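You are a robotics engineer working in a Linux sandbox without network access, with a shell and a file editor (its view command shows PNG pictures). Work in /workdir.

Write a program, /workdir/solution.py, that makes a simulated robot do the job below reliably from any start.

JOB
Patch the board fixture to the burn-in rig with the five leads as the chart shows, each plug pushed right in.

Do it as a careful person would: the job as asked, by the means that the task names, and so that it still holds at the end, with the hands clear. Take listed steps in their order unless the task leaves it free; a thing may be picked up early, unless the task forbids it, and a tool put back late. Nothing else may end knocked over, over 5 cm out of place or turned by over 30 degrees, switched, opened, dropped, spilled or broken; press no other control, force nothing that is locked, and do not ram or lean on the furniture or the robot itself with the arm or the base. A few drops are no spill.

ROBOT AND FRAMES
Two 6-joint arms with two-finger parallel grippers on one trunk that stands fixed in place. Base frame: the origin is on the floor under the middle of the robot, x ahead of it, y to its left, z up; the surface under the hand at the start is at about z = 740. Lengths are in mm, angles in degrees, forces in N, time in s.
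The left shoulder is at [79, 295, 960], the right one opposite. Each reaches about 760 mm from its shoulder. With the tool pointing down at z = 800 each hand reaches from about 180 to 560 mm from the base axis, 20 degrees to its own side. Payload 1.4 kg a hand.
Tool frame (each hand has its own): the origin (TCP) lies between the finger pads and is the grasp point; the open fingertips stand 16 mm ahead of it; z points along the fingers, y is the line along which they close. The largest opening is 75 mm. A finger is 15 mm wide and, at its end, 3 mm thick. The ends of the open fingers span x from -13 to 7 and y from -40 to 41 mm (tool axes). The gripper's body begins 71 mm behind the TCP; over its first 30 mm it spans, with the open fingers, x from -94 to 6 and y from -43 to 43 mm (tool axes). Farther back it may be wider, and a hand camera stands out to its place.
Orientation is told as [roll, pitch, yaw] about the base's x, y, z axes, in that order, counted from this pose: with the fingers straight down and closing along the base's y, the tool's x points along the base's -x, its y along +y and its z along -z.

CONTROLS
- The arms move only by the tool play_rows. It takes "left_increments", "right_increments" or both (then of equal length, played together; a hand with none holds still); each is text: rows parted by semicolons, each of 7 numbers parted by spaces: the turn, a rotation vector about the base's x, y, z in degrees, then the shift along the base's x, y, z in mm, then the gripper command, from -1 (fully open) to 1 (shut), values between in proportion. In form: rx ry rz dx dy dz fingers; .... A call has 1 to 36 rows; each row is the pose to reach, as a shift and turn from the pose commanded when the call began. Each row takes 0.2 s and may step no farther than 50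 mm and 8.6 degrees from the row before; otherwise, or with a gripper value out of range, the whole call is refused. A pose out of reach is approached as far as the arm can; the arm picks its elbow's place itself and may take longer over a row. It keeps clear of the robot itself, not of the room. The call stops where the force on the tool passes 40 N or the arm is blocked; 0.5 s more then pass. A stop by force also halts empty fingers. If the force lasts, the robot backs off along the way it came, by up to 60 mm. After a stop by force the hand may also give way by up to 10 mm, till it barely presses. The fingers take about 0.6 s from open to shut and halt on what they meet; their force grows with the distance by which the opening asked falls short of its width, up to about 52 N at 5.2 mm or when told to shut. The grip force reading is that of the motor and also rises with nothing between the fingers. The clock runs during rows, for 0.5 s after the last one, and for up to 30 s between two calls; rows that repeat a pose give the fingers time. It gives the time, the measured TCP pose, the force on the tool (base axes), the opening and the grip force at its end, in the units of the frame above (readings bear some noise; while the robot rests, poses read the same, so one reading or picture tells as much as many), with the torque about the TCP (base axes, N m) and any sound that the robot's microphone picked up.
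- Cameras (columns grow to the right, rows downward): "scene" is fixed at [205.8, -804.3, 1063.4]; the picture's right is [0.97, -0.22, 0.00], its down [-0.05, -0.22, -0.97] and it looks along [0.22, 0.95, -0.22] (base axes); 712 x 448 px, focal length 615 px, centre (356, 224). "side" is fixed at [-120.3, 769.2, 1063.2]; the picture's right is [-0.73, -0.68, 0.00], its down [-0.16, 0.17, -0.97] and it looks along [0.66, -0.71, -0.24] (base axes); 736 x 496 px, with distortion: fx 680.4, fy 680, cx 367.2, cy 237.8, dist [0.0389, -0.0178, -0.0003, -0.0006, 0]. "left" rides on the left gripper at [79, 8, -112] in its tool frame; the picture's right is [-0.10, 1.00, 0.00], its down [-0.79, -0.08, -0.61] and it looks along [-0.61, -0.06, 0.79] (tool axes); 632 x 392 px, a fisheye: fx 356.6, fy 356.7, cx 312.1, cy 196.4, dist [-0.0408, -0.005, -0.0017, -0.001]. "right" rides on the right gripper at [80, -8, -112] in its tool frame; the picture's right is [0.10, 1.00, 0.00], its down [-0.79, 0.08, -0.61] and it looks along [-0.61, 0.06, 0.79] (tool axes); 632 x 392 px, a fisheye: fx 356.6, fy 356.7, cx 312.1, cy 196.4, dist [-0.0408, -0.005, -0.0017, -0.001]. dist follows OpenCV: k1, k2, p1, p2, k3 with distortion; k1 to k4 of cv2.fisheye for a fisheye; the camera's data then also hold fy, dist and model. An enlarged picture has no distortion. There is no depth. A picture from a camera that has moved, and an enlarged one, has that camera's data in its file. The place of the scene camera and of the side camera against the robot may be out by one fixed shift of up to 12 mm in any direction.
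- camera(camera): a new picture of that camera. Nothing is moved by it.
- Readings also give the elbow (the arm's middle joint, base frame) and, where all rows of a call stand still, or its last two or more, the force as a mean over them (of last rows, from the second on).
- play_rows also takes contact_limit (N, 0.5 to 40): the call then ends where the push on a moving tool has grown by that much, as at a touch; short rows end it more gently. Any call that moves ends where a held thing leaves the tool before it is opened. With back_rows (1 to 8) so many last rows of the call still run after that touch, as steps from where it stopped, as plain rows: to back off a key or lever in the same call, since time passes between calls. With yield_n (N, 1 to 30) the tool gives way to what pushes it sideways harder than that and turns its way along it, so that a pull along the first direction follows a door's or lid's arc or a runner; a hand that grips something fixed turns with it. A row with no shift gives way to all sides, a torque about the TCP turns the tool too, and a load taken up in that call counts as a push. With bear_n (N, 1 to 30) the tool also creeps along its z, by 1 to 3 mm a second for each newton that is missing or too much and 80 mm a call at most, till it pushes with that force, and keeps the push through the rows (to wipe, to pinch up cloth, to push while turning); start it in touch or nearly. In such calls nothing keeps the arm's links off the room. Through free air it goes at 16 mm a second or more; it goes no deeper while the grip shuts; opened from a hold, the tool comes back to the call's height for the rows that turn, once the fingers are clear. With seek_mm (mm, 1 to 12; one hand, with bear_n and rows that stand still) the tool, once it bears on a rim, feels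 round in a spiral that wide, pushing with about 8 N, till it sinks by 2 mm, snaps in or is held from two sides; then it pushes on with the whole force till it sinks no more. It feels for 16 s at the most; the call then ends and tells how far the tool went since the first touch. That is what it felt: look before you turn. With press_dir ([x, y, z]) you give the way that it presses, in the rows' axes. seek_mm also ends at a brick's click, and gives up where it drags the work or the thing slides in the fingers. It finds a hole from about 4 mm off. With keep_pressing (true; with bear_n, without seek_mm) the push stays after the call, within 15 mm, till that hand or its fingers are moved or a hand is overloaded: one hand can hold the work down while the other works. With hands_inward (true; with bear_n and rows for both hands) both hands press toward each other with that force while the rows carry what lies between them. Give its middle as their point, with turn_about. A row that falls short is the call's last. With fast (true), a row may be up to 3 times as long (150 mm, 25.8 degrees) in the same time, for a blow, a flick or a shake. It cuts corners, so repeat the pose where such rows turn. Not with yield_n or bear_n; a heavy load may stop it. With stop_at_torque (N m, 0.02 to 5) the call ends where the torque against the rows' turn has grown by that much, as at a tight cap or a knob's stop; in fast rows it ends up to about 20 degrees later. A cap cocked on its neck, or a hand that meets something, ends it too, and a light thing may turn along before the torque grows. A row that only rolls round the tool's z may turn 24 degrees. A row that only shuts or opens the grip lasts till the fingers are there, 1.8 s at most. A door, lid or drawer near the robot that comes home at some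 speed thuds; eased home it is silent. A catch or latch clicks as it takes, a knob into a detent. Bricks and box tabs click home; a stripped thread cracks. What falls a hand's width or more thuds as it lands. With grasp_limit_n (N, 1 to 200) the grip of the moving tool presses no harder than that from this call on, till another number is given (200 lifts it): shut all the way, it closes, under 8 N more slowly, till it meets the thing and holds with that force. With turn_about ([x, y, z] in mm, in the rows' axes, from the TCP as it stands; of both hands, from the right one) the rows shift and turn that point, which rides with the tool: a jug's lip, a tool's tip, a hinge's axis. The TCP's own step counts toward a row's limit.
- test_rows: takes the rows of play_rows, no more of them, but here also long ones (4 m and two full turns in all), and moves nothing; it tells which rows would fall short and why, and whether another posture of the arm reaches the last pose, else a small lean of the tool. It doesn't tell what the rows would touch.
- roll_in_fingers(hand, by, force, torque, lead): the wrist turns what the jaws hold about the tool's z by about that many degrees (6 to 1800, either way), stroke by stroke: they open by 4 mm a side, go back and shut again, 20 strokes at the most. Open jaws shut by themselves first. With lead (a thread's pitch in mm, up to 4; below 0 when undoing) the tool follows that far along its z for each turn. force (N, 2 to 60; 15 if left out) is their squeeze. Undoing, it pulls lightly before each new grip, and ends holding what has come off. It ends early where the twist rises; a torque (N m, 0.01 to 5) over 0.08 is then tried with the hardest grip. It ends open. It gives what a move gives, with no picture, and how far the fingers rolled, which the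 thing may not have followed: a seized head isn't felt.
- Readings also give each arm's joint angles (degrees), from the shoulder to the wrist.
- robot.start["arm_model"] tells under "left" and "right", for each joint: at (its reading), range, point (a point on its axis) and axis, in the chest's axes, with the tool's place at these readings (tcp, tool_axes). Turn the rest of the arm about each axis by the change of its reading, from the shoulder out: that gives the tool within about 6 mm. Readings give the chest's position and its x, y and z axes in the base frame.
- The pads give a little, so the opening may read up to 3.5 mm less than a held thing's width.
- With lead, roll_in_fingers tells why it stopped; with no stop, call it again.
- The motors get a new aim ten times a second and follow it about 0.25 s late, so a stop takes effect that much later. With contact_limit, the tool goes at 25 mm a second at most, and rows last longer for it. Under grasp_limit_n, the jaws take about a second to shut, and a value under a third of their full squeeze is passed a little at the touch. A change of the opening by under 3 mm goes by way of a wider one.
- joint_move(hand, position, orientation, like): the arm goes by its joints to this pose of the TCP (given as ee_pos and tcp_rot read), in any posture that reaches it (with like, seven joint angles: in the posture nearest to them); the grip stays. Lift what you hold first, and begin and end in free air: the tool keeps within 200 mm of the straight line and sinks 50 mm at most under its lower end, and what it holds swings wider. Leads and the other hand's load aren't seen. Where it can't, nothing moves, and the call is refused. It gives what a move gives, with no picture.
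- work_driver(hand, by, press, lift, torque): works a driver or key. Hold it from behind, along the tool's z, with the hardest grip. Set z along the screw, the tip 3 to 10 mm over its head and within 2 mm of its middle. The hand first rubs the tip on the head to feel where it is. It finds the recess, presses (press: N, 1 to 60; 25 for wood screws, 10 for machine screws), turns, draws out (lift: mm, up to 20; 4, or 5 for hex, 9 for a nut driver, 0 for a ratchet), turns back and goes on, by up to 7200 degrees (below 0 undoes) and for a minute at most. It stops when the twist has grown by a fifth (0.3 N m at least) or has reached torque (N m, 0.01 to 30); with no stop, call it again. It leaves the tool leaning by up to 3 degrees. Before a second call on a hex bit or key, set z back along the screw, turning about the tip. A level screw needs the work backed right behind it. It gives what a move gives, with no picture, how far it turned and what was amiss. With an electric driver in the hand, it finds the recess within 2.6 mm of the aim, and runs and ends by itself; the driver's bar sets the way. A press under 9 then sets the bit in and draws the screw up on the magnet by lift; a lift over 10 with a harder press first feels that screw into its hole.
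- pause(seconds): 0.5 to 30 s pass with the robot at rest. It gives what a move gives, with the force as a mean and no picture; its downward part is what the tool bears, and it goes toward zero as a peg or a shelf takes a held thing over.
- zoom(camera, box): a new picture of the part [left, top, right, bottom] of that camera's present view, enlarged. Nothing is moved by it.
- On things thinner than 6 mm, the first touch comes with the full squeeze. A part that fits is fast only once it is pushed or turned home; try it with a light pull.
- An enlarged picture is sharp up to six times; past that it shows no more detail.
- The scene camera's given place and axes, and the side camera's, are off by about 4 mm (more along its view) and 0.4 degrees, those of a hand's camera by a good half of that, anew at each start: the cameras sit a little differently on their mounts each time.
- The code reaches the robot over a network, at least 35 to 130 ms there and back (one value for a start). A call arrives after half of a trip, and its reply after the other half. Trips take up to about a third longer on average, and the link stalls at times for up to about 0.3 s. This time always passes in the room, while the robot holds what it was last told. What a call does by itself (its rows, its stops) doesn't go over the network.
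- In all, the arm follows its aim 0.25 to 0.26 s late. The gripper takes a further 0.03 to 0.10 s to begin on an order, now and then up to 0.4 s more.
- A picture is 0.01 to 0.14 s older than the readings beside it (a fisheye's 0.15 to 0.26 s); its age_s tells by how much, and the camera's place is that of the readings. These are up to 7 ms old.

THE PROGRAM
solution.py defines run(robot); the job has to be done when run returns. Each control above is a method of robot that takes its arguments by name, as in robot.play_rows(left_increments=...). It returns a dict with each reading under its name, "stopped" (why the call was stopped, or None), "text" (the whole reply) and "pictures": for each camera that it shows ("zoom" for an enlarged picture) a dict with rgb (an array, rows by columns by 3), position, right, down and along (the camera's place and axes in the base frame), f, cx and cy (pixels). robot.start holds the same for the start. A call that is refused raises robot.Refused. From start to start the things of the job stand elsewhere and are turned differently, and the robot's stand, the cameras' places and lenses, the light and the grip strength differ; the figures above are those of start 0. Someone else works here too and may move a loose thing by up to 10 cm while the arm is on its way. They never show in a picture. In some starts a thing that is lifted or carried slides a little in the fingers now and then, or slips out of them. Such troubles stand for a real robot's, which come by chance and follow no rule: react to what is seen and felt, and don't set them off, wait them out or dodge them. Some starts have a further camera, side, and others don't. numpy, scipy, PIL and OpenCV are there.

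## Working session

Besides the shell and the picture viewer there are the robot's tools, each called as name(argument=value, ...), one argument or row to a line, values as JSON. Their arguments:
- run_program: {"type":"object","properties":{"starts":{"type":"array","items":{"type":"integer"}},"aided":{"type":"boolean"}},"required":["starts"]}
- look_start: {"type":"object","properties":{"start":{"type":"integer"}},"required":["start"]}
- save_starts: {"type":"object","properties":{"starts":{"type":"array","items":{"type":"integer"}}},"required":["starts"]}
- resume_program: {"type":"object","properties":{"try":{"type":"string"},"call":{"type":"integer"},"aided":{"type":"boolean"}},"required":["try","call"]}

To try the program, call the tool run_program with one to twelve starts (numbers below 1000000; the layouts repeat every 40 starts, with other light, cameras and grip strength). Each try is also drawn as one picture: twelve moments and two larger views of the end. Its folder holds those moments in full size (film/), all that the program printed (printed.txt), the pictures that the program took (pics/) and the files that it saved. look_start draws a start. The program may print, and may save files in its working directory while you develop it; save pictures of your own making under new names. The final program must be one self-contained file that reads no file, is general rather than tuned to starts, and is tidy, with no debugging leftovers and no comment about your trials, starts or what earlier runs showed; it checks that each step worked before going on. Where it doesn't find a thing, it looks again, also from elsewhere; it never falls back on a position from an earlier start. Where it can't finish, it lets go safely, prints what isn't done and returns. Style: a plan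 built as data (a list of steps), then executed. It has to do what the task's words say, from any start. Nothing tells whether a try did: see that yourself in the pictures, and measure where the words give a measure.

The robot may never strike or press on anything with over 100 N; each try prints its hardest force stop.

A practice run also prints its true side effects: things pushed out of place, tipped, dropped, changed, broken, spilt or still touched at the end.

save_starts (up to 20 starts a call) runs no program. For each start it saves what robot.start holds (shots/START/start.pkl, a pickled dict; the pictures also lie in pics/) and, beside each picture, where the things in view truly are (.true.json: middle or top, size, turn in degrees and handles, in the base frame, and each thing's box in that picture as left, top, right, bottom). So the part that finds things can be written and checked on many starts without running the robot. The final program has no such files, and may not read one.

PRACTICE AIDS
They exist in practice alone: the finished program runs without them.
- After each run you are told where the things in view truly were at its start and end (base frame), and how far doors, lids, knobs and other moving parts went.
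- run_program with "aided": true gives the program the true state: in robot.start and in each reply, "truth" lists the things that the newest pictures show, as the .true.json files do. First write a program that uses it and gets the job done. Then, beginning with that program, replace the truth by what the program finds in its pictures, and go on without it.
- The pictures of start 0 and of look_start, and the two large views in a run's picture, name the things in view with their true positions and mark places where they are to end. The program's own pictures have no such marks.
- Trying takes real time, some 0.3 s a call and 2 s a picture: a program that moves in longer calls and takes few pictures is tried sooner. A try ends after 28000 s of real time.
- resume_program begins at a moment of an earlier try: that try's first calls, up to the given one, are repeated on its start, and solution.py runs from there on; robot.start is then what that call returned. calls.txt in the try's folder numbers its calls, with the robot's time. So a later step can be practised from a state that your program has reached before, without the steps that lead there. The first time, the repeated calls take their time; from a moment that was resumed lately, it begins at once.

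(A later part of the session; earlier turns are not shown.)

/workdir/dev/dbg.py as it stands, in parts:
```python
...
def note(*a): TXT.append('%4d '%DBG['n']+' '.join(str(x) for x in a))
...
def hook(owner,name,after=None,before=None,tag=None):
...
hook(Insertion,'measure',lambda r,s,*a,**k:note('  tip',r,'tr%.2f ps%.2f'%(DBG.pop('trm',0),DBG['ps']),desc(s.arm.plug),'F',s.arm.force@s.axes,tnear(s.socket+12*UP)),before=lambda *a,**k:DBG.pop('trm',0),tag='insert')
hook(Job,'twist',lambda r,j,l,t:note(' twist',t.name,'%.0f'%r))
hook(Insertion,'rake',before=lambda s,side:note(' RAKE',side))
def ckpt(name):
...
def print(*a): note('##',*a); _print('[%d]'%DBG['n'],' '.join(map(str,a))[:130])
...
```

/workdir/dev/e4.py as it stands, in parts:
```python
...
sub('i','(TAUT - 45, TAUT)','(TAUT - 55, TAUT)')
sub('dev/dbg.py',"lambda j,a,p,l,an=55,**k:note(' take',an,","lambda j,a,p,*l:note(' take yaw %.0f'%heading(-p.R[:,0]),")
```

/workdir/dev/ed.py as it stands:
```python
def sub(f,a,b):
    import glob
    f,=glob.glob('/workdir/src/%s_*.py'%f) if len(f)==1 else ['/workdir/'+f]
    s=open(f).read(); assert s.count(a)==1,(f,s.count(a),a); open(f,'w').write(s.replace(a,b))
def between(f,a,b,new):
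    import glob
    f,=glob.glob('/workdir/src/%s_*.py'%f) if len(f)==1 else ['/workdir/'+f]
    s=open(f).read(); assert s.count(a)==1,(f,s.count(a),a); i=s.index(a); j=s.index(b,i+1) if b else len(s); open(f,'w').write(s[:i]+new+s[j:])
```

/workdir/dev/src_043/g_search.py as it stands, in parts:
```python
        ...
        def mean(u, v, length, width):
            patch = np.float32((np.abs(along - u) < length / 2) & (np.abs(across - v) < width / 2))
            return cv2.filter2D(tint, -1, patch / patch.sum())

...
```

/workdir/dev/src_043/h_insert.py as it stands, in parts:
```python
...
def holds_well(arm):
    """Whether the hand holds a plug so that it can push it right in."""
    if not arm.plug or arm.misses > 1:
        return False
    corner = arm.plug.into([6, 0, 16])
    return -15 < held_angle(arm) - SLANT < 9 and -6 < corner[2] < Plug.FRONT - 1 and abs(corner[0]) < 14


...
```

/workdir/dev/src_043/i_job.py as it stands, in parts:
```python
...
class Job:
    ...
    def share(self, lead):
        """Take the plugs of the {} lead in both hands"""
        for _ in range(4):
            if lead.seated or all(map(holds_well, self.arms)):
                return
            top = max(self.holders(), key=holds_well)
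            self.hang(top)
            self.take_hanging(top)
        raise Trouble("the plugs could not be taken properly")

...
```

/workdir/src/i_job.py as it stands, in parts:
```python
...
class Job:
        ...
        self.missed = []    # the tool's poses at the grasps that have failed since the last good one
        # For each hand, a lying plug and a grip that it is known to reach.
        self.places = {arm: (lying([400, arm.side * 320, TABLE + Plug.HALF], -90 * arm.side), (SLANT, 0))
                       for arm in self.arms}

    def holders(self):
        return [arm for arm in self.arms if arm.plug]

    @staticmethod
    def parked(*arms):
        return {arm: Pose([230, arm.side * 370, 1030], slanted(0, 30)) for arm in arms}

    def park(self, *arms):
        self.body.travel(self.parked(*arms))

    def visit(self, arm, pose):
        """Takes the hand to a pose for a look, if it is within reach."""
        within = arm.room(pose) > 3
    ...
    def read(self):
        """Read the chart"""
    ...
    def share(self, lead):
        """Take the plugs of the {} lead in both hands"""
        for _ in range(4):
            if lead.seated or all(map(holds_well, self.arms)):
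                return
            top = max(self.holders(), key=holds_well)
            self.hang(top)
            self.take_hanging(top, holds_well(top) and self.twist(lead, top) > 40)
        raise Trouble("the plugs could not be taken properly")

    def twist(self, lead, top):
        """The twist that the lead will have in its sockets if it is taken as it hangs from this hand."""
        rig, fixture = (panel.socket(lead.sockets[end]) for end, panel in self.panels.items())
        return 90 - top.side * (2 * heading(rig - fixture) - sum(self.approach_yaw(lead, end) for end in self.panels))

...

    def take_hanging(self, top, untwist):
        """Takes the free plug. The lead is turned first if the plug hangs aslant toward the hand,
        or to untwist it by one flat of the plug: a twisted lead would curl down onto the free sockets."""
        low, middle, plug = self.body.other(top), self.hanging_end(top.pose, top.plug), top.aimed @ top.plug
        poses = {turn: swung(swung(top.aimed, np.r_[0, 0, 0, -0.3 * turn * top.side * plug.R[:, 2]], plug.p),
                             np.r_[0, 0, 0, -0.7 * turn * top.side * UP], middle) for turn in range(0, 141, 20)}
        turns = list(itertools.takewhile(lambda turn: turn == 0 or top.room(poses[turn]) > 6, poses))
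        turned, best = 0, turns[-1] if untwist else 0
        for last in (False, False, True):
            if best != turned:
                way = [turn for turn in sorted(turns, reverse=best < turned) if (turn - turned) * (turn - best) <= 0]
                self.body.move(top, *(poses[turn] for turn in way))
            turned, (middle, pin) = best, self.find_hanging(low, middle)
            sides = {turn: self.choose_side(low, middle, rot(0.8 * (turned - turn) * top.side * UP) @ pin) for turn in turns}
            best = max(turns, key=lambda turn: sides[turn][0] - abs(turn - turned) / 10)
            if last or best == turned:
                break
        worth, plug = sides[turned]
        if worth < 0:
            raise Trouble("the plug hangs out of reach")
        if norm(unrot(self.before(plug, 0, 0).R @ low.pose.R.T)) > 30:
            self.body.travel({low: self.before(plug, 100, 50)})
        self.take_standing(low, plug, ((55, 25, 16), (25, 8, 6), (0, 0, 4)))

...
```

run_program(
  starts=[8,15,40,43,49,47],
  aided=true,
)

```text
start 8: the program ran to its end; ended at 1342 s after 501 calls; force stops 0; side effects: none; picture: runs/044_start8/film.png
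truly, at the start (base frame, mm): red lead middle [457.0, -336.0, 743.0]; red plug middle [473.0, -233.0, 746.0], turned -35.0 degrees; red plug middle [429.0, -236.0, 746.0], turned -28.0 degrees; black lead middle [667.0, 357.0, 743.0]; black plug middle [642.0, 254.0, 746.0], turned -156.0 degrees; black plug middle [606.0, 278.0, 746.0], turned -115.0 degrees; yellow lead middle [341.0, 340.0, 743.0]; yellow plug middle [397.0, 254.0, 746.0], turned -45.0 degrees; yellow plug middle [356.0, 238.0, 746.0], turned -73.0 degrees; blue lead middle [475.0, 340.0, 743.0]; blue plug middle [481.0, 237.0, 746.0], turned -92.0 degrees; blue plug middle [438.0, 244.0, 746.0], turned -126.0 degrees; white lead middle [546.0, -316.0, 743.0]; white plug middle [584.0, -220.0, 746.0], turned -68.0 degrees; white plug middle [540.0, -213.0, 746.0], turned -64.0 degrees
truly, at the end (base frame, mm): red lead middle [490.0, 152.0, 866.0]; red plug middle [555.0, 128.0, 808.0], turned 42.0 degrees; red plug middle [453.0, 100.0, 784.0], turned 20.0 degrees; black lead middle [540.0, -5.0, 845.0]; black plug middle [453.0, 20.0, 784.0], turned -158.0 degrees; black plug middle [555.0, 56.0, 808.0], turned 136.0 degrees; yellow lead middle [498.0, 12.0, 813.0]; yellow plug middle [555.0, -16.0, 809.0], turned 139.0 degrees; yellow plug middle [453.0, 60.0, 784.0], turned 111.0 degrees; blue lead middle [542.0, -61.0, 840.0]; blue plug middle [453.0, -60.0, 784.0], turned -160.0 degrees; blue plug middle [555.0, 20.0, 808.0], turned 135.0 degrees; white lead middle [518.0, -16.0, 823.0]; white plug middle [555.0, -88.0, 808.0], turned 45.0 degrees; white plug middle [453.0, -20.0, 784.0], turned 18.0 degrees
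[498] All leads are patched as the chart shows.
[498] VERDICT 10 seen; OK

start 15: the program ran to its end; ended at 1390 s after 537 calls; force stops 0; side effects: none; picture: runs/044_start15/film.png
truly, at the start (base frame, mm): red lead middle [376.0, -405.0, 743.0]; red plug middle [434.0, -320.0, 746.0], turned -61.0 degrees; red plug middle [393.0, -303.0, 746.0], turned -54.0 degrees; black lead middle [592.0, 217.0, 743.0]; black plug middle [587.0, 113.0, 746.0], turned -108.0 degrees; black plug middle [545.0, 125.0, 746.0], turned -99.0 degrees; yellow lead middle [326.0, 199.0, 743.0]; yellow plug middle [377.0, 109.0, 746.0], turned -48.0 degrees; yellow plug middle [335.0, 96.0, 746.0], turned -76.0 degrees; blue lead middle [478.0, 224.0, 743.0]; blue plug middle [480.0, 120.0, 746.0], turned -95.0 degrees; blue plug middle [436.0, 129.0, 746.0], turned -128.0 degrees; white lead middle [558.0, -426.0, 743.0]; white plug middle [542.0, -323.0, 746.0], turned -38.0 degrees; white plug middle [501.0, -339.0, 746.0], turned -34.0 degrees
truly, at the end (base frame, mm): red lead middle [504.0, 10.0, 805.0]; red plug middle [555.0, 28.0, 808.0], turned 46.0 degrees; red plug middle [453.0, 0.0, 784.0], turned 70.0 degrees; black lead middle [509.0, -108.0, 824.0]; black plug middle [555.0, -44.0, 808.0], turned 138.0 degrees; black plug middle [453.0, -80.0, 784.0], turned 159.0 degrees; yellow lead middle [505.0, -80.0, 832.0]; yellow plug middle [453.0, -40.0, 784.0], turned 159.0 degrees; yellow plug middle [555.0, -116.0, 808.0], turned 88.0 degrees; blue lead middle [517.0, -138.0, 849.0]; blue plug middle [555.0, -80.0, 808.0], turned -133.0 degrees; blue plug middle [453.0, -160.0, 784.0], turned 159.0 degrees; white lead middle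 [512.0, -128.0, 882.0]; white plug middle [555.0, -188.0, 808.0], turned 45.0 degrees; white plug middle [453.0, -120.0, 784.0], turned -40.0 degrees
[534] All leads are patched as the chart shows.
[534] VERDICT 10 seen; OK

start 40: the program ran to its end; ended at 1319 s after 507 calls; force stops 0; side effects: none; picture: runs/044_start40/film.png
truly, at the start (base frame, mm): red lead middle [262.0, -233.0, 743.0]; red plug middle [327.0, -152.0, 746.0], turned -66.0 degrees; red plug middle [288.0, -132.0, 746.0], turned -58.0 degrees; black lead middle [560.0, 399.0, 743.0]; black plug middle [537.0, 298.0, 746.0], turned -119.0 degrees; black plug middle [497.0, 317.0, 746.0], turned -109.0 degrees; yellow lead middle [214.0, 323.0, 743.0]; yellow plug middle [278.0, 241.0, 746.0], turned -52.0 degrees; yellow plug middle [238.0, 222.0, 746.0], turned -113.0 degrees; blue lead middle [416.0, 331.0, 743.0]; blue plug middle [410.0, 227.0, 746.0], turned -99.0 degrees; blue plug middle [367.0, 239.0, 746.0], turned -132.0 degrees; white lead middle [466.0, -233.0, 743.0]; white plug middle [530.0, -152.0, 746.0], turned -85.0 degrees; white plug middle [491.0, -132.0, 746.0], turned -81.0 degrees
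truly, at the end (base frame, mm): red lead middle [458.0, 163.0, 886.0]; red plug middle [505.0, 178.0, 808.0], turned 42.0 degrees; red plug middle [403.0, 150.0, 784.0], turned 20.0 degrees; black lead middle [486.0, 41.0, 848.0]; black plug middle [403.0, 70.0, 784.0], turned -160.0 degrees; black plug middle [505.0, 106.0, 808.0], turned 135.0 degrees; yellow lead middle [438.0, 44.0, 815.0]; yellow plug middle [505.0, 34.0, 808.0], turned 133.0 degrees; yellow plug middle [403.0, 110.0, 784.0], turned 109.0 degrees; blue lead middle [492.0, -12.0, 842.0]; blue plug middle [403.0, -10.0, 784.0], turned -159.0 degrees; blue plug middle [505.0, 70.0, 808.0], turned 134.0 degrees; white lead middle [474.0, 40.0, 828.0]; white plug middle [505.0, -38.0, 808.0], turned 43.0 degrees; white plug middle [403.0, 30.0, 784.0], turned 19.0 degrees
[504] All leads are patched as the chart shows.
[504] VERDICT 10 seen; OK

start 43: the program ran to its end; ended at 291 s after 126 calls; force stops 0; side effects: none; picture: runs/044_start43/film.png
truly, at the start (base frame, mm): red lead middle [370.0, -271.0, 743.0]; red plug middle [424.0, -182.0, 746.0], turned -58.0 degrees; red plug middle [382.0, -168.0, 746.0], turned -51.0 degrees; black lead middle [664.0, 386.0, 743.0]; black plug middle [715.0, 296.0, 746.0], turned -76.0 degrees; black plug middle [673.0, 282.0, 746.0], turned -67.0 degrees; yellow lead middle [429.0, 406.0, 745.0]; yellow plug middle [408.0, 304.0, 746.0], turned -115.0 degrees; yellow plug middle [368.0, 323.0, 746.0], turned -115.0 degrees; blue lead middle [432.0, 387.0, 744.0]; blue plug middle [498.0, 308.0, 746.0], turned -175.0 degrees; blue plug middle [459.0, 288.0, 746.0], turned 165.0 degrees; white lead middle [585.0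, -255.0, 743.0]; white plug middle [556.0, -155.0, 746.0], turned -30.0 degrees; white plug middle [517.0, -176.0, 746.0], turned -26.0 degrees
truly, at the end (base frame, mm): red lead middle [370.0, -271.0, 743.0]; red plug middle [424.0, -182.0, 746.0], turned -58.0 degrees; red plug middle [382.0, -168.0, 746.0], turned -51.0 degrees; black lead middle [664.0, 386.0, 743.0]; black plug middle [715.0, 296.0, 746.0], turned -76.0 degrees; black plug middle [673.0, 282.0, 746.0], turned -67.0 degrees; yellow lead middle [429.0, 406.0, 745.0]; yellow plug middle [408.0, 304.0, 746.0], turned -115.0 degrees; yellow plug middle [368.0, 323.0, 746.0], turned -115.0 degrees; blue lead middle [432.0, 387.0, 744.0]; blue plug middle [498.0, 308.0, 746.0], turned -175.0 degrees; blue plug middle [459.0, 288.0, 746.0], turned 165.0 degrees; white lead middle [585.0, -255.0, 743.0]; white plug middle [556.0, -155.0, 746.0], turned -30.0 degrees; white plug middle [517.0, -176.0, 746.0], turned -26.0 degrees
[48] Find the sockets: the fixture and the rig were not found
[84] Find the sockets: the fixture and the rig were not found
[120] Find the sockets: the fixture and the rig were not found
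[123] Not done: no lead is patched
[123] VERDICT 10 seen; ['bla r6 [673. 282. 746.] t90', 'bla r6 [715. 296. 746.] t90', 'blu f4 [459. 288. 746.] t90', 'blu r6 [498. 308.

start 49: the program ran to its end; ended at 1821 s after 658 calls; force stops 3, the hardest at 52 N; side effects: patch blue lead a is still touched; patch blue lead is still touched; picture: runs/044_start49/film.png
truly, at the start (base frame, mm): red lead middle [412.0, -466.0, 743.0]; red plug middle [443.0, -367.0, 746.0], turned -44.0 degrees; red plug middle [400.0, -363.0, 746.0], turned -37.0 degrees; black lead middle [527.0, 256.0, 743.0]; black plug middle [536.0, 152.0, 746.0], turned -101.0 degrees; black plug middle [493.0, 158.0, 746.0], turned -91.0 degrees; yellow lead middle [358.0, 199.0, 743.0]; yellow plug middle [377.0, 98.0, 746.0], turned -67.0 degrees; yellow plug middle [333.0, 99.0, 746.0], turned -95.0 degrees; blue lead middle [432.0, 228.0, 743.0]; blue plug middle [452.0, 126.0, 746.0], turned -84.0 degrees; blue plug middle [408.0, 127.0, 746.0], turned -118.0 degrees; white lead middle [434.0, -340.0, 743.0]; white plug middle [416.0, -237.0, 746.0], turned -36.0 degrees; white plug middle [375.0, -254.0, 746.0], turned -32.0 degrees; patch chart middle [714.0, -189.0, 873.0], turned -88.0 degrees
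truly, at the end (base frame, mm): red lead middle [454.0, 10.0, 806.0]; red plug middle [505.0, 28.0, 808.0], turned 46.0 degrees; red plug middle [403.0, 0.0, 784.0], turned 70.0 degrees; black lead middle [458.0, -101.0, 816.0]; black plug middle [505.0, -80.0, 808.0], turned -45.0 degrees; black plug middle [403.0, -160.0, 784.0], turned -56.0 degrees; yellow lead middle [445.0, -89.0, 815.0]; yellow plug middle [403.0, -40.0, 784.0], turned 158.0 degrees; yellow plug middle [505.0, -116.0, 808.0], turned 136.0 degrees; blue lead middle [106.0, -56.0, 131.0]; blue plug middle [-2.0, -122.0, 145.0], turned -178.0 degrees; blue plug middle [159.0, 40.0, 58.0], turned -118.0 degrees; white lead middle [488.0, -111.0, 855.0]; white plug middle [403.0, -120.0, 784.0], turned -22.0 degrees; white plug middle [505.0, -188.0, 808.0], turned 45.0 degrees
[254] Plug the blue lead into the rig: the left hand lost its plug
[259] Take the plugs of the blue lead in both hands: stopped in row 18 (right hand): the force on the tool passed its limit at 40 N (the
[264] Take the plugs of the blue lead in both hands: right hand out of reach, approached as far as the arm can
[288] Take the plugs of the blue lead in both hands: the fingers missed the plug
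[320] Pick up the blue lead: stopped in row 22 (right hand): the force on the tool passed its limit at 44 N (the readings are from after
[324] Take the plugs of the blue lead in both hands: stopped in row 5 (right hand): the force on the tool passed its limit at 52 N (the 
[447] Plug the blue lead into the rig: the plug did not go in
[655] All leads are patched as the chart shows.
[655] VERDICT 10 seen; ['bla f0 [ 403. -160.  784.] t0', 'bla r3 [505. -80. 808.] t0', 'blu f1 [  -2. -122.  145.] t90', 'blu f4 [159.

start 47: the program ran to its end; ended at 1070 s after 420 calls; force stops 0; side effects: none; picture: runs/044_start47/film.png
truly, at the start (base frame, mm): red lead middle [429.0, -349.0, 743.0]; red plug middle [420.0, -246.0, 746.0], turned -22.0 degrees; red plug middle [378.0, -259.0, 746.0], turned -14.0 degrees; black lead middle [497.0, 328.0, 744.0]; black plug middle [557.0, 243.0, 746.0], turned 21.0 degrees; black plug middle [516.0, 226.0, 746.0], turned -53.0 degrees; yellow lead middle [274.0, 346.0, 743.0]; yellow plug middle [307.0, 248.0, 746.0], turned -59.0 degrees; yellow plug middle [263.0, 244.0, 746.0], turned -88.0 degrees; blue lead middle [463.0, 321.0, 743.0]; blue plug middle [449.0, 213.0, 746.0], turned 87.0 degrees; blue plug middle [410.0, 239.0, 746.0], turned -133.0 degrees; white lead middle [504.0, -291.0, 743.0]; white plug middle [552.0, -199.0, 746.0], turned -74.0 degrees; white plug middle [509.0, -187.0, 746.0], turned -70.0 degrees; patch chart middle [733.0, 33.0, 873.0], turned -90.0 degrees
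truly, at the end (base frame, mm): red lead middle [443.0, 140.0, 878.0]; red plug middle [505.0, 128.0, 808.0], turned 43.0 degrees; red plug middle [403.0, 100.0, 784.0], turned 21.0 degrees; black lead middle [455.0, 5.0, 881.0]; black plug middle [505.0, 56.0, 808.0], turned 133.0 degrees; black plug middle [403.0, 20.0, 784.0], turned -159.0 degrees; yellow lead middle [437.0, -6.0, 815.0]; yellow plug middle [505.0, -16.0, 808.0], turned 133.0 degrees; yellow plug middle [403.0, 60.0, 784.0], turned 110.0 degrees; blue lead middle [489.0, -62.0, 853.0]; blue plug middle [403.0, -60.0, 784.0], turned -158.0 degrees; blue plug middle [505.0, 20.0, 808.0], turned 134.0 degrees; white lead middle [452.0, -65.0, 806.0]; white plug middle [403.0, -20.0, 784.0], turned 21.0 degrees; white plug middle [505.0, -88.0, 808.0], turned 44.0 degrees
[417] All leads are patched as the chart shows.
[417] VERDICT 10 seen; OK
```

```bash
cd /workdir/dev; python t_twist.py 044_start8 044_start15 044_start4[079] > /tmp/tw2.txt 2>&1; awk '{print $14,$16,$17,"tw",$2,"lean",$4,$5,"|",$7,$8,"c0",$10,$13}' /tmp/tw2.txt | sort -k1,1 -k2,3 -k5,5n; python t_roll.py 044_start8 044_start15 044_start40 044_start47 | cut -c1-150
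```

```text
black left F tw 25 lean 53 z805 | 12 z816 c0 -13 044_start49
black left F tw 27 lean -47 z846 | -45 z824 c0 -15 044_start15
black left R tw -62 lean -55 z848 | -55 z848 c0 125 044_start40
black left R tw -60 lean -53 z845 | -53 z845 c0 124 044_start8
black left R tw -59 lean -31 z881 | -31 z881 c0 124 044_start47
blue left F tw -75 lean -7 z885 | -22 z849 c0 125 044_start15
blue left R tw -24 lean -56 z843 | -56 z842 c0 125 044_start40
blue left R tw -22 lean -55 z853 | -55 z853 c0 126 044_start47
blue left R tw -20 lean -56 z843 | -56 z840 c0 124 044_start8
red right R tw -9 lean -4 z805 | -4 z805 c0 14 044_start15
red right R tw -9 lean -4 z806 | -4 z806 c0 14 044_start49
white right F tw -56 lean 46 z844 | 48 z828 c0 13 044_start40
white right F tw -56 lean 47 z845 | 39 z823 c0 15 044_start8
white right F tw -55 lean -9 z806 | -10 z806 c0 15 044_start47
yellow left F tw -85 lean -14 z815 | -14 z815 c0 -13 044_start49
yellow left F tw -84 lean -1 z832 | -1 z832 c0 -14 044_start15
yellow left R tw -37 lean -9 z815 | -12 z813 c0 -14 044_start8
yellow left R tw -32 lean -31 z817 | -32 z815 c0 -16 044_start40
yellow left R tw -30 lean -31 z818 | -33 z815 c0 -15 044_start47
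044_start8 whi right c0 14 y 50 low 35 [51, 51, 51, 51, 51, 35] [3, 3, 3, 3, 2, 4] w 11.1
044_start8 yel left c0 -14 y 131 low 145 [171, 171, 171, 171, 171, 169] [3, 3, 3, 3, 3, 3] w 14.7
044_start8 blu left c0 124 y -91 low 145 [-129, -129, -129, -129, -129, -126] [3, 3, 3, 3, 3, 3] w 10.9
044_start8 bla left c0 124 y -91 low 145 [-100, -100, -100, -100, -100, -100] [7, 7, 7, 7, 7, 7] w 14.7
044_start8 red right c0 15 y 50 low 35 [53, 53, 53, 53, 53, 31] [3, 3, 3, 3, 2, 3] w 11.1
044_start15 red right c0 14 y 49 low 35 [21, 21, 21, 21, 21, 38] [2, 2, 2, 2, 2, 2] w 11.0
044_start15 bla left c0 -15 y 130 low 145 [135, 135, 135, 135, 133, 150] [3, 3, 3, 3, 2, 2] w 11.0
044_start15 blu left c0 125 y -89 low 145 [-131, -131, -131, -131, -131, -121] [3, 3, 3, 3, 3, 3] w 11.3
044_start15 yel right c0 -160 y -125 low 35 [130, 130, 130, 130, 130, 125] [2, 2, 2, 2, 2, 3] w 11.0
044_start15 yel left c0 -14 y 131 low 145 [102, 102, 102, 103, 101, 99] [15, 15, 15, 15, 15, 15] w 14.2
044_start15 whi right c0 -126 y -91 low 35 [-82, -82, -82, -82, -82, -80] [3, 3, 3, 3, 3, 3] w 14.6
044_start40 whi right c0 13 y 48 low 35 [46, 46, 46, 46, 46, 31] [2, 2, 2, 2, 2, 2] w 10.9
044_start40 yel left c0 -16 y 129 low 145 [167, 167, 167, 167, 167, 147] [3, 3, 3, 3, 3, 4] w 11.1
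044_start40 blu left c0 125 y -90 low 145 [-134, -134, -134, -134, -134, -124] [3, 3, 3, 3, 3, 3] w 11.1
044_start40 bla left c0 125 y -90 low 145 [-116, -116, -116, -116, -116, -128] [3, 3, 3, 3, 3, 2] w 10.9
044_start40 red right c0 15 y 50 low 35 [45, 45, 45, 45, 46, 29] [3, 3, 3, 3, 2, 2] w 11.1
044_start47 whi right c0 15 y 51 low 35 [27, 27, 27, 27, 27, 36] [2, 2, 2, 2, 2, 2] w 11.0
044_start47 yel left c0 -15 y 130 low 145 [167, 167, 167, 167, 167, 147] [3, 2, 2, 2, 2, 2] w 11.2
044_start47 blu left c0 126 y -89 low 145 [-130, -130, -130, -130, -130, -121] [3, 3, 3, 3, 3, 2] w 11.2
044_start47 bla left c0 124 y -91 low 145 [-107, -107, -107, -107, -107, -125] [3, 3, 3, 3, 3, 4] w 11.0
044_start47 red right c0 14 y 49 low 35 [53, 53, 53, 53, 54, 34] [2, 2, 2, 2, 2, 2] w 11.0
```

View /workdir/runs/044_start47/film.png

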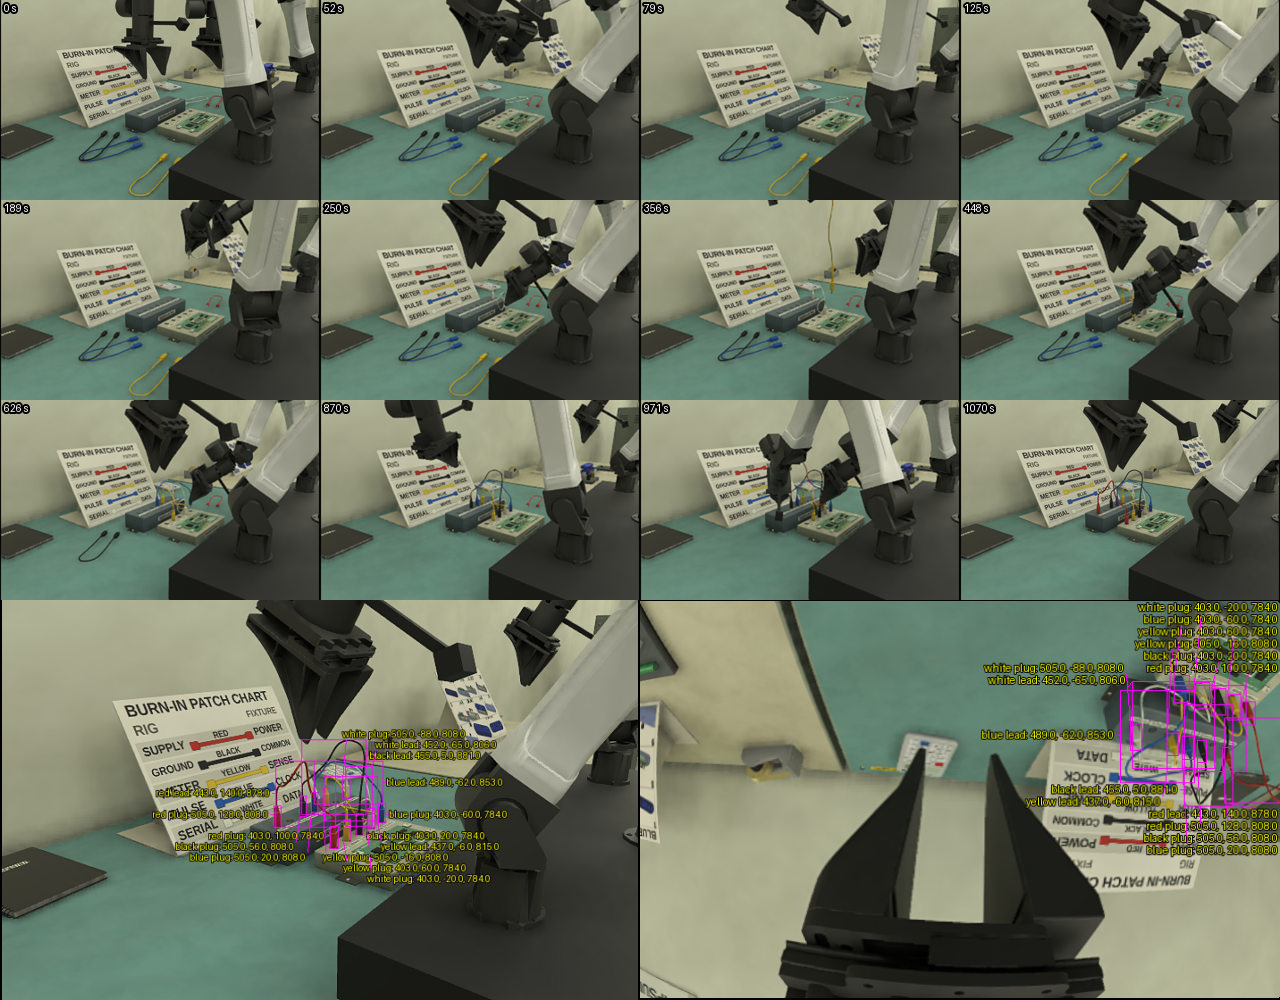

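```bash
cd /workdir/dev; cat > /tmp/e.py <<'E'
import sys; sys.path.insert(0,'/workdir/dev')
from ed import *
old=open('/workdir/dev/src_043/i_job.py').read()
between('i','    def take_hanging(self','        if worth < 0:',old[old.index('    def take_hanging(self'):old.index('        if worth < 0:')])
between('i','    def twist(self','    @staticmethod\n    def facing','')
sub('i','self.take_hanging(top, holds_well(top) and self.twist(lead, top) > 40)','self.take_hanging(top)')
sub('dev/dbg.py',"hook(Job,'twist',lambda r,j,l,t:note(' twist',t.name,'%.0f'%r))\n","")
E
python /tmp/e.py; cat ../runs/044_start43/notes.txt | cut -c1-200 | head; python v2.py 044_start43 1:30 5 250
```

```text
   0 SURVEY
  48 ## Find the sockets: the fixture and the rig were not found
  48 RECOVER
  51 SURVEY
  84 ## Find the sockets: the fixture and the rig were not found
  84 RECOVER
  87 SURVEY
 120 ## Find the sockets: the fixture and the rig were not found
 120 RECOVER
 123 ## Not done: no lead is patched
```

View /workdir/pics/m.png

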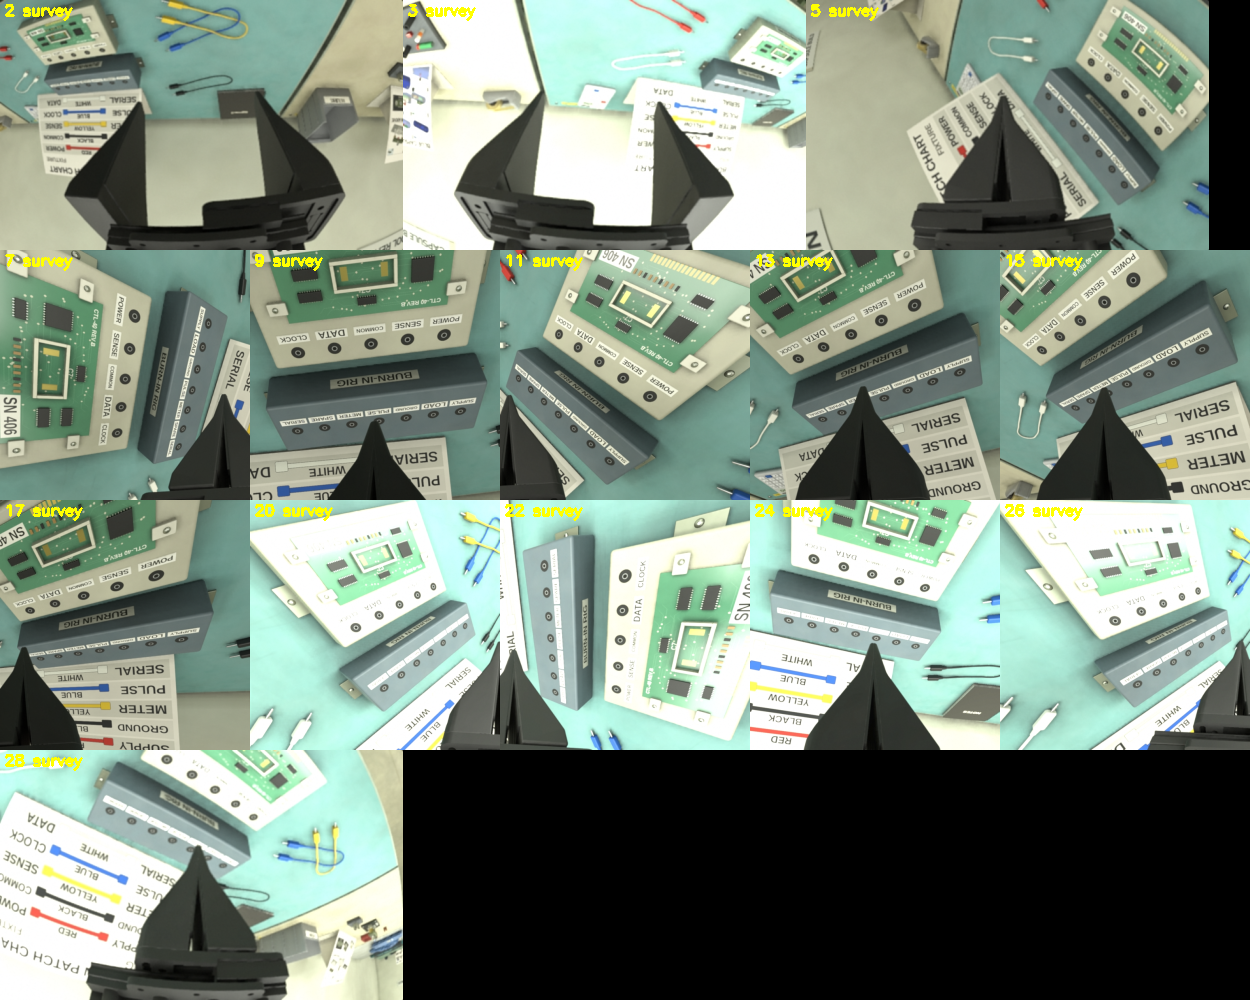

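save_starts(
  starts=[40,41,42,43,44,45,46,47,48,49,50,51,52,53,54,55,56,57,58,59],
)

```text
shots/40: start.pkl, pics/000_scene.true.json, pics/000_right.true.json, pics/000_left.true.json, pics/000_side.true.json
shots/41: start.pkl, pics/000_scene.true.json, pics/000_right.true.json, pics/000_left.true.json, pics/000_side.true.json
shots/42: start.pkl, pics/000_scene.true.json, pics/000_right.true.json, pics/000_left.true.json, pics/000_side.true.json
shots/43: start.pkl, pics/000_scene.true.json, pics/000_right.true.json, pics/000_left.true.json, pics/000_side.true.json
shots/44: start.pkl, pics/000_scene.true.json, pics/000_right.true.json, pics/000_left.true.json, pics/000_side.true.json
shots/45: start.pkl, pics/000_scene.true.json, pics/000_right.true.json, pics/000_left.true.json, pics/000_side.true.json
shots/46: start.pkl, pics/000_scene.true.json, pics/000_right.true.json, pics/000_left.true.json, pics/000_side.true.json
shots/47: start.pkl, pics/000_scene.true.json, pics/000_right.true.json, pics/000_left.true.json, pics/000_side.true.json
shots/48: start.pkl, pics/000_scene.true.json, pics/000_right.true.json, pics/000_left.true.json, pics/000_side.true.json
shots/49: start.pkl, pics/000_scene.true.json, pics/000_right.true.json, pics/000_left.true.json, pics/000_side.true.json
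shots/50: start.pkl, pics/000_scene.true.json, pics/000_right.true.json, pics/000_left.true.json, pics/000_side.true.json
shots/51: start.pkl, pics/000_scene.true.json, pics/000_right.true.json, pics/000_left.true.json, pics/000_side.true.json
shots/52: start.pkl, pics/000_scene.true.json, pics/000_right.true.json, pics/000_left.true.json, pics/000_side.true.json
shots/53: start.pkl, pics/000_scene.true.json, pics/000_right.true.json, pics/000_left.true.json, pics/000_side.true.json
shots/54: start.pkl, pics/000_scene.true.json, pics/000_right.true.json, pics/000_left.true.json, pics/000_side.true.json
shots/55: start.pkl, pics/000_scene.true.json, pics/000_right.true.json, pics/000_left.true.json, pics/000_side.true.json
shots/56: start.pkl, pics/000_scene.true.json, pics/000_right.true.json, pics/000_left.true.json, pics/000_side.true.json
shots/57: start.pkl, pics/000_scene.true.json, pics/000_right.true.json, pics/000_left.true.json, pics/000_side.true.json
shots/58: start.pkl, pics/000_scene.true.json, pics/000_right.true.json, pics/000_left.true.json, pics/000_side.true.json
shots/59: start.pkl, pics/000_scene.true.json, pics/000_right.true.json, pics/000_left.true.json, pics/000_side.true.json
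```

save_starts(
  starts=[60,61,62,63,64,65,66,67,68,69,80,81,82,83,84,85,86,87,88,89],
)

```text
shots/60: start.pkl, pics/000_scene.true.json, pics/000_right.true.json, pics/000_left.true.json, pics/000_side.true.json
shots/61: start.pkl, pics/000_scene.true.json, pics/000_right.true.json, pics/000_left.true.json, pics/000_side.true.json
shots/62: start.pkl, pics/000_scene.true.json, pics/000_right.true.json, pics/000_left.true.json, pics/000_side.true.json
shots/63: start.pkl, pics/000_scene.true.json, pics/000_right.true.json, pics/000_left.true.json, pics/000_side.true.json
shots/64: start.pkl, pics/000_scene.true.json, pics/000_right.true.json, pics/000_left.true.json, pics/000_side.true.json
shots/65: start.pkl, pics/000_scene.true.json, pics/000_right.true.json, pics/000_left.true.json, pics/000_side.true.json
shots/66: start.pkl, pics/000_scene.true.json, pics/000_right.true.json, pics/000_left.true.json, pics/000_side.true.json
shots/67: start.pkl, pics/000_scene.true.json, pics/000_right.true.json, pics/000_left.true.json, pics/000_side.true.json
shots/68: start.pkl, pics/000_scene.true.json, pics/000_right.true.json, pics/000_left.true.json, pics/000_side.true.json
shots/69: start.pkl, pics/000_scene.true.json, pics/000_right.true.json, pics/000_left.true.json, pics/000_side.true.json
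shots/80: start.pkl, pics/000_scene.true.json, pics/000_right.true.json, pics/000_left.true.json, pics/000_side.true.json
shots/81: start.pkl, pics/000_scene.true.json, pics/000_right.true.json, pics/000_left.true.json, pics/000_side.true.json
shots/82: start.pkl, pics/000_scene.true.json, pics/000_right.true.json, pics/000_left.true.json, pics/000_side.true.json
shots/83: start.pkl, pics/000_scene.true.json, pics/000_right.true.json, pics/000_left.true.json, pics/000_side.true.json
shots/84: start.pkl, pics/000_scene.true.json, pics/000_right.true.json, pics/000_left.true.json, pics/000_side.true.json
shots/85: start.pkl, pics/000_scene.true.json, pics/000_right.true.json, pics/000_left.true.json, pics/000_side.true.json
shots/86: start.pkl, pics/000_scene.true.json, pics/000_right.true.json, pics/000_left.true.json, pics/000_side.true.json
shots/87: start.pkl, pics/000_scene.true.json, pics/000_right.true.json, pics/000_left.true.json, pics/000_side.true.json
shots/88: start.pkl, pics/000_scene.true.json, pics/000_right.true.json, pics/000_left.true.json, pics/000_side.true.json
shots/89: start.pkl, pics/000_scene.true.json, pics/000_right.true.json, pics/000_left.true.json, pics/000_side.true.json
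```

save_starts(
  starts=[90,91,92,93,94,95,96,97,98,99,100,101,102,103,104,105,106,107,108,109],
)

```text
shots/90: start.pkl, pics/000_scene.true.json, pics/000_right.true.json, pics/000_left.true.json, pics/000_side.true.json
shots/91: start.pkl, pics/000_scene.true.json, pics/000_right.true.json, pics/000_left.true.json, pics/000_side.true.json
shots/92: start.pkl, pics/000_scene.true.json, pics/000_right.true.json, pics/000_left.true.json, pics/000_side.true.json
shots/93: start.pkl, pics/000_scene.true.json, pics/000_right.true.json, pics/000_left.true.json, pics/000_side.true.json
shots/94: start.pkl, pics/000_scene.true.json, pics/000_right.true.json, pics/000_left.true.json, pics/000_side.true.json
shots/95: start.pkl, pics/000_scene.true.json, pics/000_right.true.json, pics/000_left.true.json, pics/000_side.true.json
shots/96: start.pkl, pics/000_scene.true.json, pics/000_right.true.json, pics/000_left.true.json, pics/000_side.true.json
shots/97: start.pkl, pics/000_scene.true.json, pics/000_right.true.json, pics/000_left.true.json, pics/000_side.true.json
shots/98: start.pkl, pics/000_scene.true.json, pics/000_right.true.json, pics/000_left.true.json, pics/000_side.true.json
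shots/99: start.pkl, pics/000_scene.true.json, pics/000_right.true.json, pics/000_left.true.json, pics/000_side.true.json
shots/100: start.pkl, pics/000_scene.true.json, pics/000_right.true.json, pics/000_left.true.json, pics/000_side.true.json
shots/101: start.pkl, pics/000_scene.true.json, pics/000_right.true.json, pics/000_left.true.json, pics/000_side.true.json
shots/102: start.pkl, pics/000_scene.true.json, pics/000_right.true.json, pics/000_left.true.json, pics/000_side.true.json
shots/103: start.pkl, pics/000_scene.true.json, pics/000_right.true.json, pics/000_left.true.json, pics/000_side.true.json
shots/104: start.pkl, pics/000_scene.true.json, pics/000_right.true.json, pics/000_left.true.json, pics/000_side.true.json
shots/105: start.pkl, pics/000_scene.true.json, pics/000_right.true.json, pics/000_left.true.json, pics/000_side.true.json
shots/106: start.pkl, pics/000_scene.true.json, pics/000_right.true.json, pics/000_left.true.json, pics/000_side.true.json
shots/107: start.pkl, pics/000_scene.true.json, pics/000_right.true.json, pics/000_left.true.json, pics/000_side.true.json
shots/108: start.pkl, pics/000_scene.true.json, pics/000_right.true.json, pics/000_left.true.json, pics/000_side.true.json
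shots/109: start.pkl, pics/000_scene.true.json, pics/000_right.true.json, pics/000_left.true.json, pics/000_side.true.json
```

```bash
cd /workdir/dev; cat > t_light.py <<'E'
from ld import *
import os
rows=[]
for d in glob.glob('../shots/*'):
    s=int(d.split('/')[-1])
    for c in ('left','right'):
        f=d+'/pics/000_%s.png'%c
        if not os.path.exists(f): continue
        im=cv2.imread(f)[...,::-1].astype(np.float32); hsv=cv2.cvtColor(im,cv2.COLOR_RGB2HSV)
        m=(np.abs(hsv[...,0]-165)<35)&(hsv[...,1]>0.15)&(hsv[...,2]>40); m[250:]=0
        g=im.mean(-1); noise=np.median(np.abs(g-cv2.medianBlur(g,3))[m])
        rows.append((np.median(im[m],axis=0)[1],s,c,np.median(im[m],axis=0),(im.min(-1)>250).mean(),noise))
rows.sort(key=lambda r:r[0]); print(len(rows),np.percentile([r[0] for r in rows],[0,5,25,50,75,90,95,100]))
for r in rows[:6]+rows[-22:]: print(r[1],r[2],r[3],'sat %.2f noise %.1f'%r[4:])
pickle.dump(rows,open('/tmp/light.pkl','wb'))
done={int(f.split('start')[-1]) for f in glob.glob('../runs/0[234]*')}; print(sorted((int(r[0]),r[1],r[2][0]) for r in rows if r[1] in done))
E
python t_light.py; diff <(cat src_043/i_job.py) ../src/i_job.py | head -60
```

```text
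180 [100.   114.9  128.   138.   150.25 160.1  167.   239.  ]
84 right [ 72. 100.  89.] sat 0.00 noise 0.7
5 right [ 82. 109.  98.] sat 0.00 noise 0.7
84 left [ 84. 112.  99.] sat 0.00 noise 0.3
98 right [ 81. 112.  99.] sat 0.00 noise 1.0
19 left [ 82. 112.  99.] sat 0.00 noise 0.3
4 right [ 84. 112.  97.] sat 0.00 noise 0.3
18 left [124. 159. 144.] sat 0.00 noise 0.3
43 left [119. 159. 145.] sat 0.00 noise 0.3
92 left [121. 159. 138.] sat 0.00 noise 0.3
105 right [122. 160. 140.] sat 0.00 noise 0.3
51 left [116. 161. 148.] sat 0.00 noise 1.0
61 left [119. 162. 156.] sat 0.00 noise 0.7
18 right [119. 163. 156.] sat 0.00 noise 0.3
106 right [116. 164. 152.] sat 0.00 noise 0.7
29 right [117. 164. 152.] sat 0.00 noise 0.7
103 left [122. 166. 151.] sat 0.00 noise 0.3
10 left [120. 166. 152.] sat 0.00 noise 1.0
61 right [126. 166. 154.] sat 0.00 noise 0.7
56 left [126. 167. 151.] sat 0.00 noise 1.0
48 right [126. 167. 149.] sat 0.00 noise 0.3
88 right [128. 167. 147.] sat 0.00 noise 0.7
11 left [126. 168. 149.] sat 0.00 noise 0.7
11 right [133. 172. 148.] sat 0.00 noise 0.7
52 left [128. 174. 163.] sat 0.00 noise 1.0
53 left [129. 176. 162.] sat 0.00 noise 0.7
48 left [145. 194. 179.] sat 0.00 noise 0.7
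62 left [159. 215. 193.] sat 0.02 noise 0.3
43 right [178. 239. 221.] sat 0.04 noise 0.3
[(112, 19, 'l'), (113, 10, 'r'), (119, 15, 'r'), (120, 1, 'r'), (120, 12, 'l'), (123, 23, 'r'), (126, 0, 'l'), (126, 9, 'r'), (128, 40, 'r'), (128, 49, 'r'), (129, 26, 'l'), (129, 47, 'r'), (130, 47, 'l'), (131, 1, 'l'), (131, 28, 'r'), (131, 54, 'r'), (133, 49, 'l'), (134, 12, 'r'), (134, 15, 'l'), (136, 50, 'l'), (137, 19, 'r'), (137, 40, 'l'), (138, 3, 'r'), (138, 6, 'r'), (140, 3, 'l'), (141, 0, 'r'), (142, 14, 'l'), (142, 66, 'l'), (144, 8, 'r'), (144, 9, 'l'), (145, 28, 'l'), (146, 8, 'l'), (146, 54, 'l'), (146, 66, 'r'), (152, 14, 'r'), (152, 26, 'r'), (155, 23, 'l'), (156, 50, 'r'), (159, 6, 'l'), (159, 43, 'l'), (166, 10, 'l'), (239, 43, 'r')]
18,22d17
< # Points of the gripper's body, of the wrist and of the camera, in the tool.
< HAND_POINTS = np.array([[x, y, -71] for x in (6, -44, -94) for y in (-43, 0, 43)]
<                        + [[x, y, -190] for x in (0, -88) for y in (-40, 40)]
<                        + [[x, y, z] for x in (65, 92) for y in (-20, 20) for z in (-100, -125)]
<                        + [[x, y, -20] for x in (6, -32) for y in (-24, 24)])
129c124,125
<     def plugs_in_sight(self, arm, colour, near=None):
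---
>     def plugs_in_sight(self, arm, colour, known=None):
>         """Up to two plugs of this colour; with a known one, only those near it."""
131,132c127,129
<         guesses = plug_guesses(self.views[-1], colour, self.bench, near)[:5]
<         plugs = (self.sight_lying(arm, lying(guess.p, heading(guess.R[:, 2])), colour, 14, (0, 180)) for guess in guesses)
---
>         guesses = plug_guesses(self.views[-1], colour, self.bench, known and known.p)[:5] + [known]
>         plugs = (self.sight_lying(arm, lying(guess.p, heading(guess.R[:, 2])), colour, 14, (0, 180))
>                  for guess in guesses if guess)
166c163
<         return min(arm.room(tool), arm.room(self.over(plug, grip, 45)))
---
>         return min(arm.room(tool), arm.room(self.over(plug, grip, 60)))
193c190
<                 choice = self.choose_grasp(self.plugs_in_sight(arm, colour, plug.p), [arm])
---
>                 choice = self.choose_grasp(self.plugs_in_sight(arm, colour, plug), [arm])
202c199
<             body.creep(arm, self.over(plug, grip, 0))
---
>             body.creep(arm, self.over(plug, grip, -3))
```

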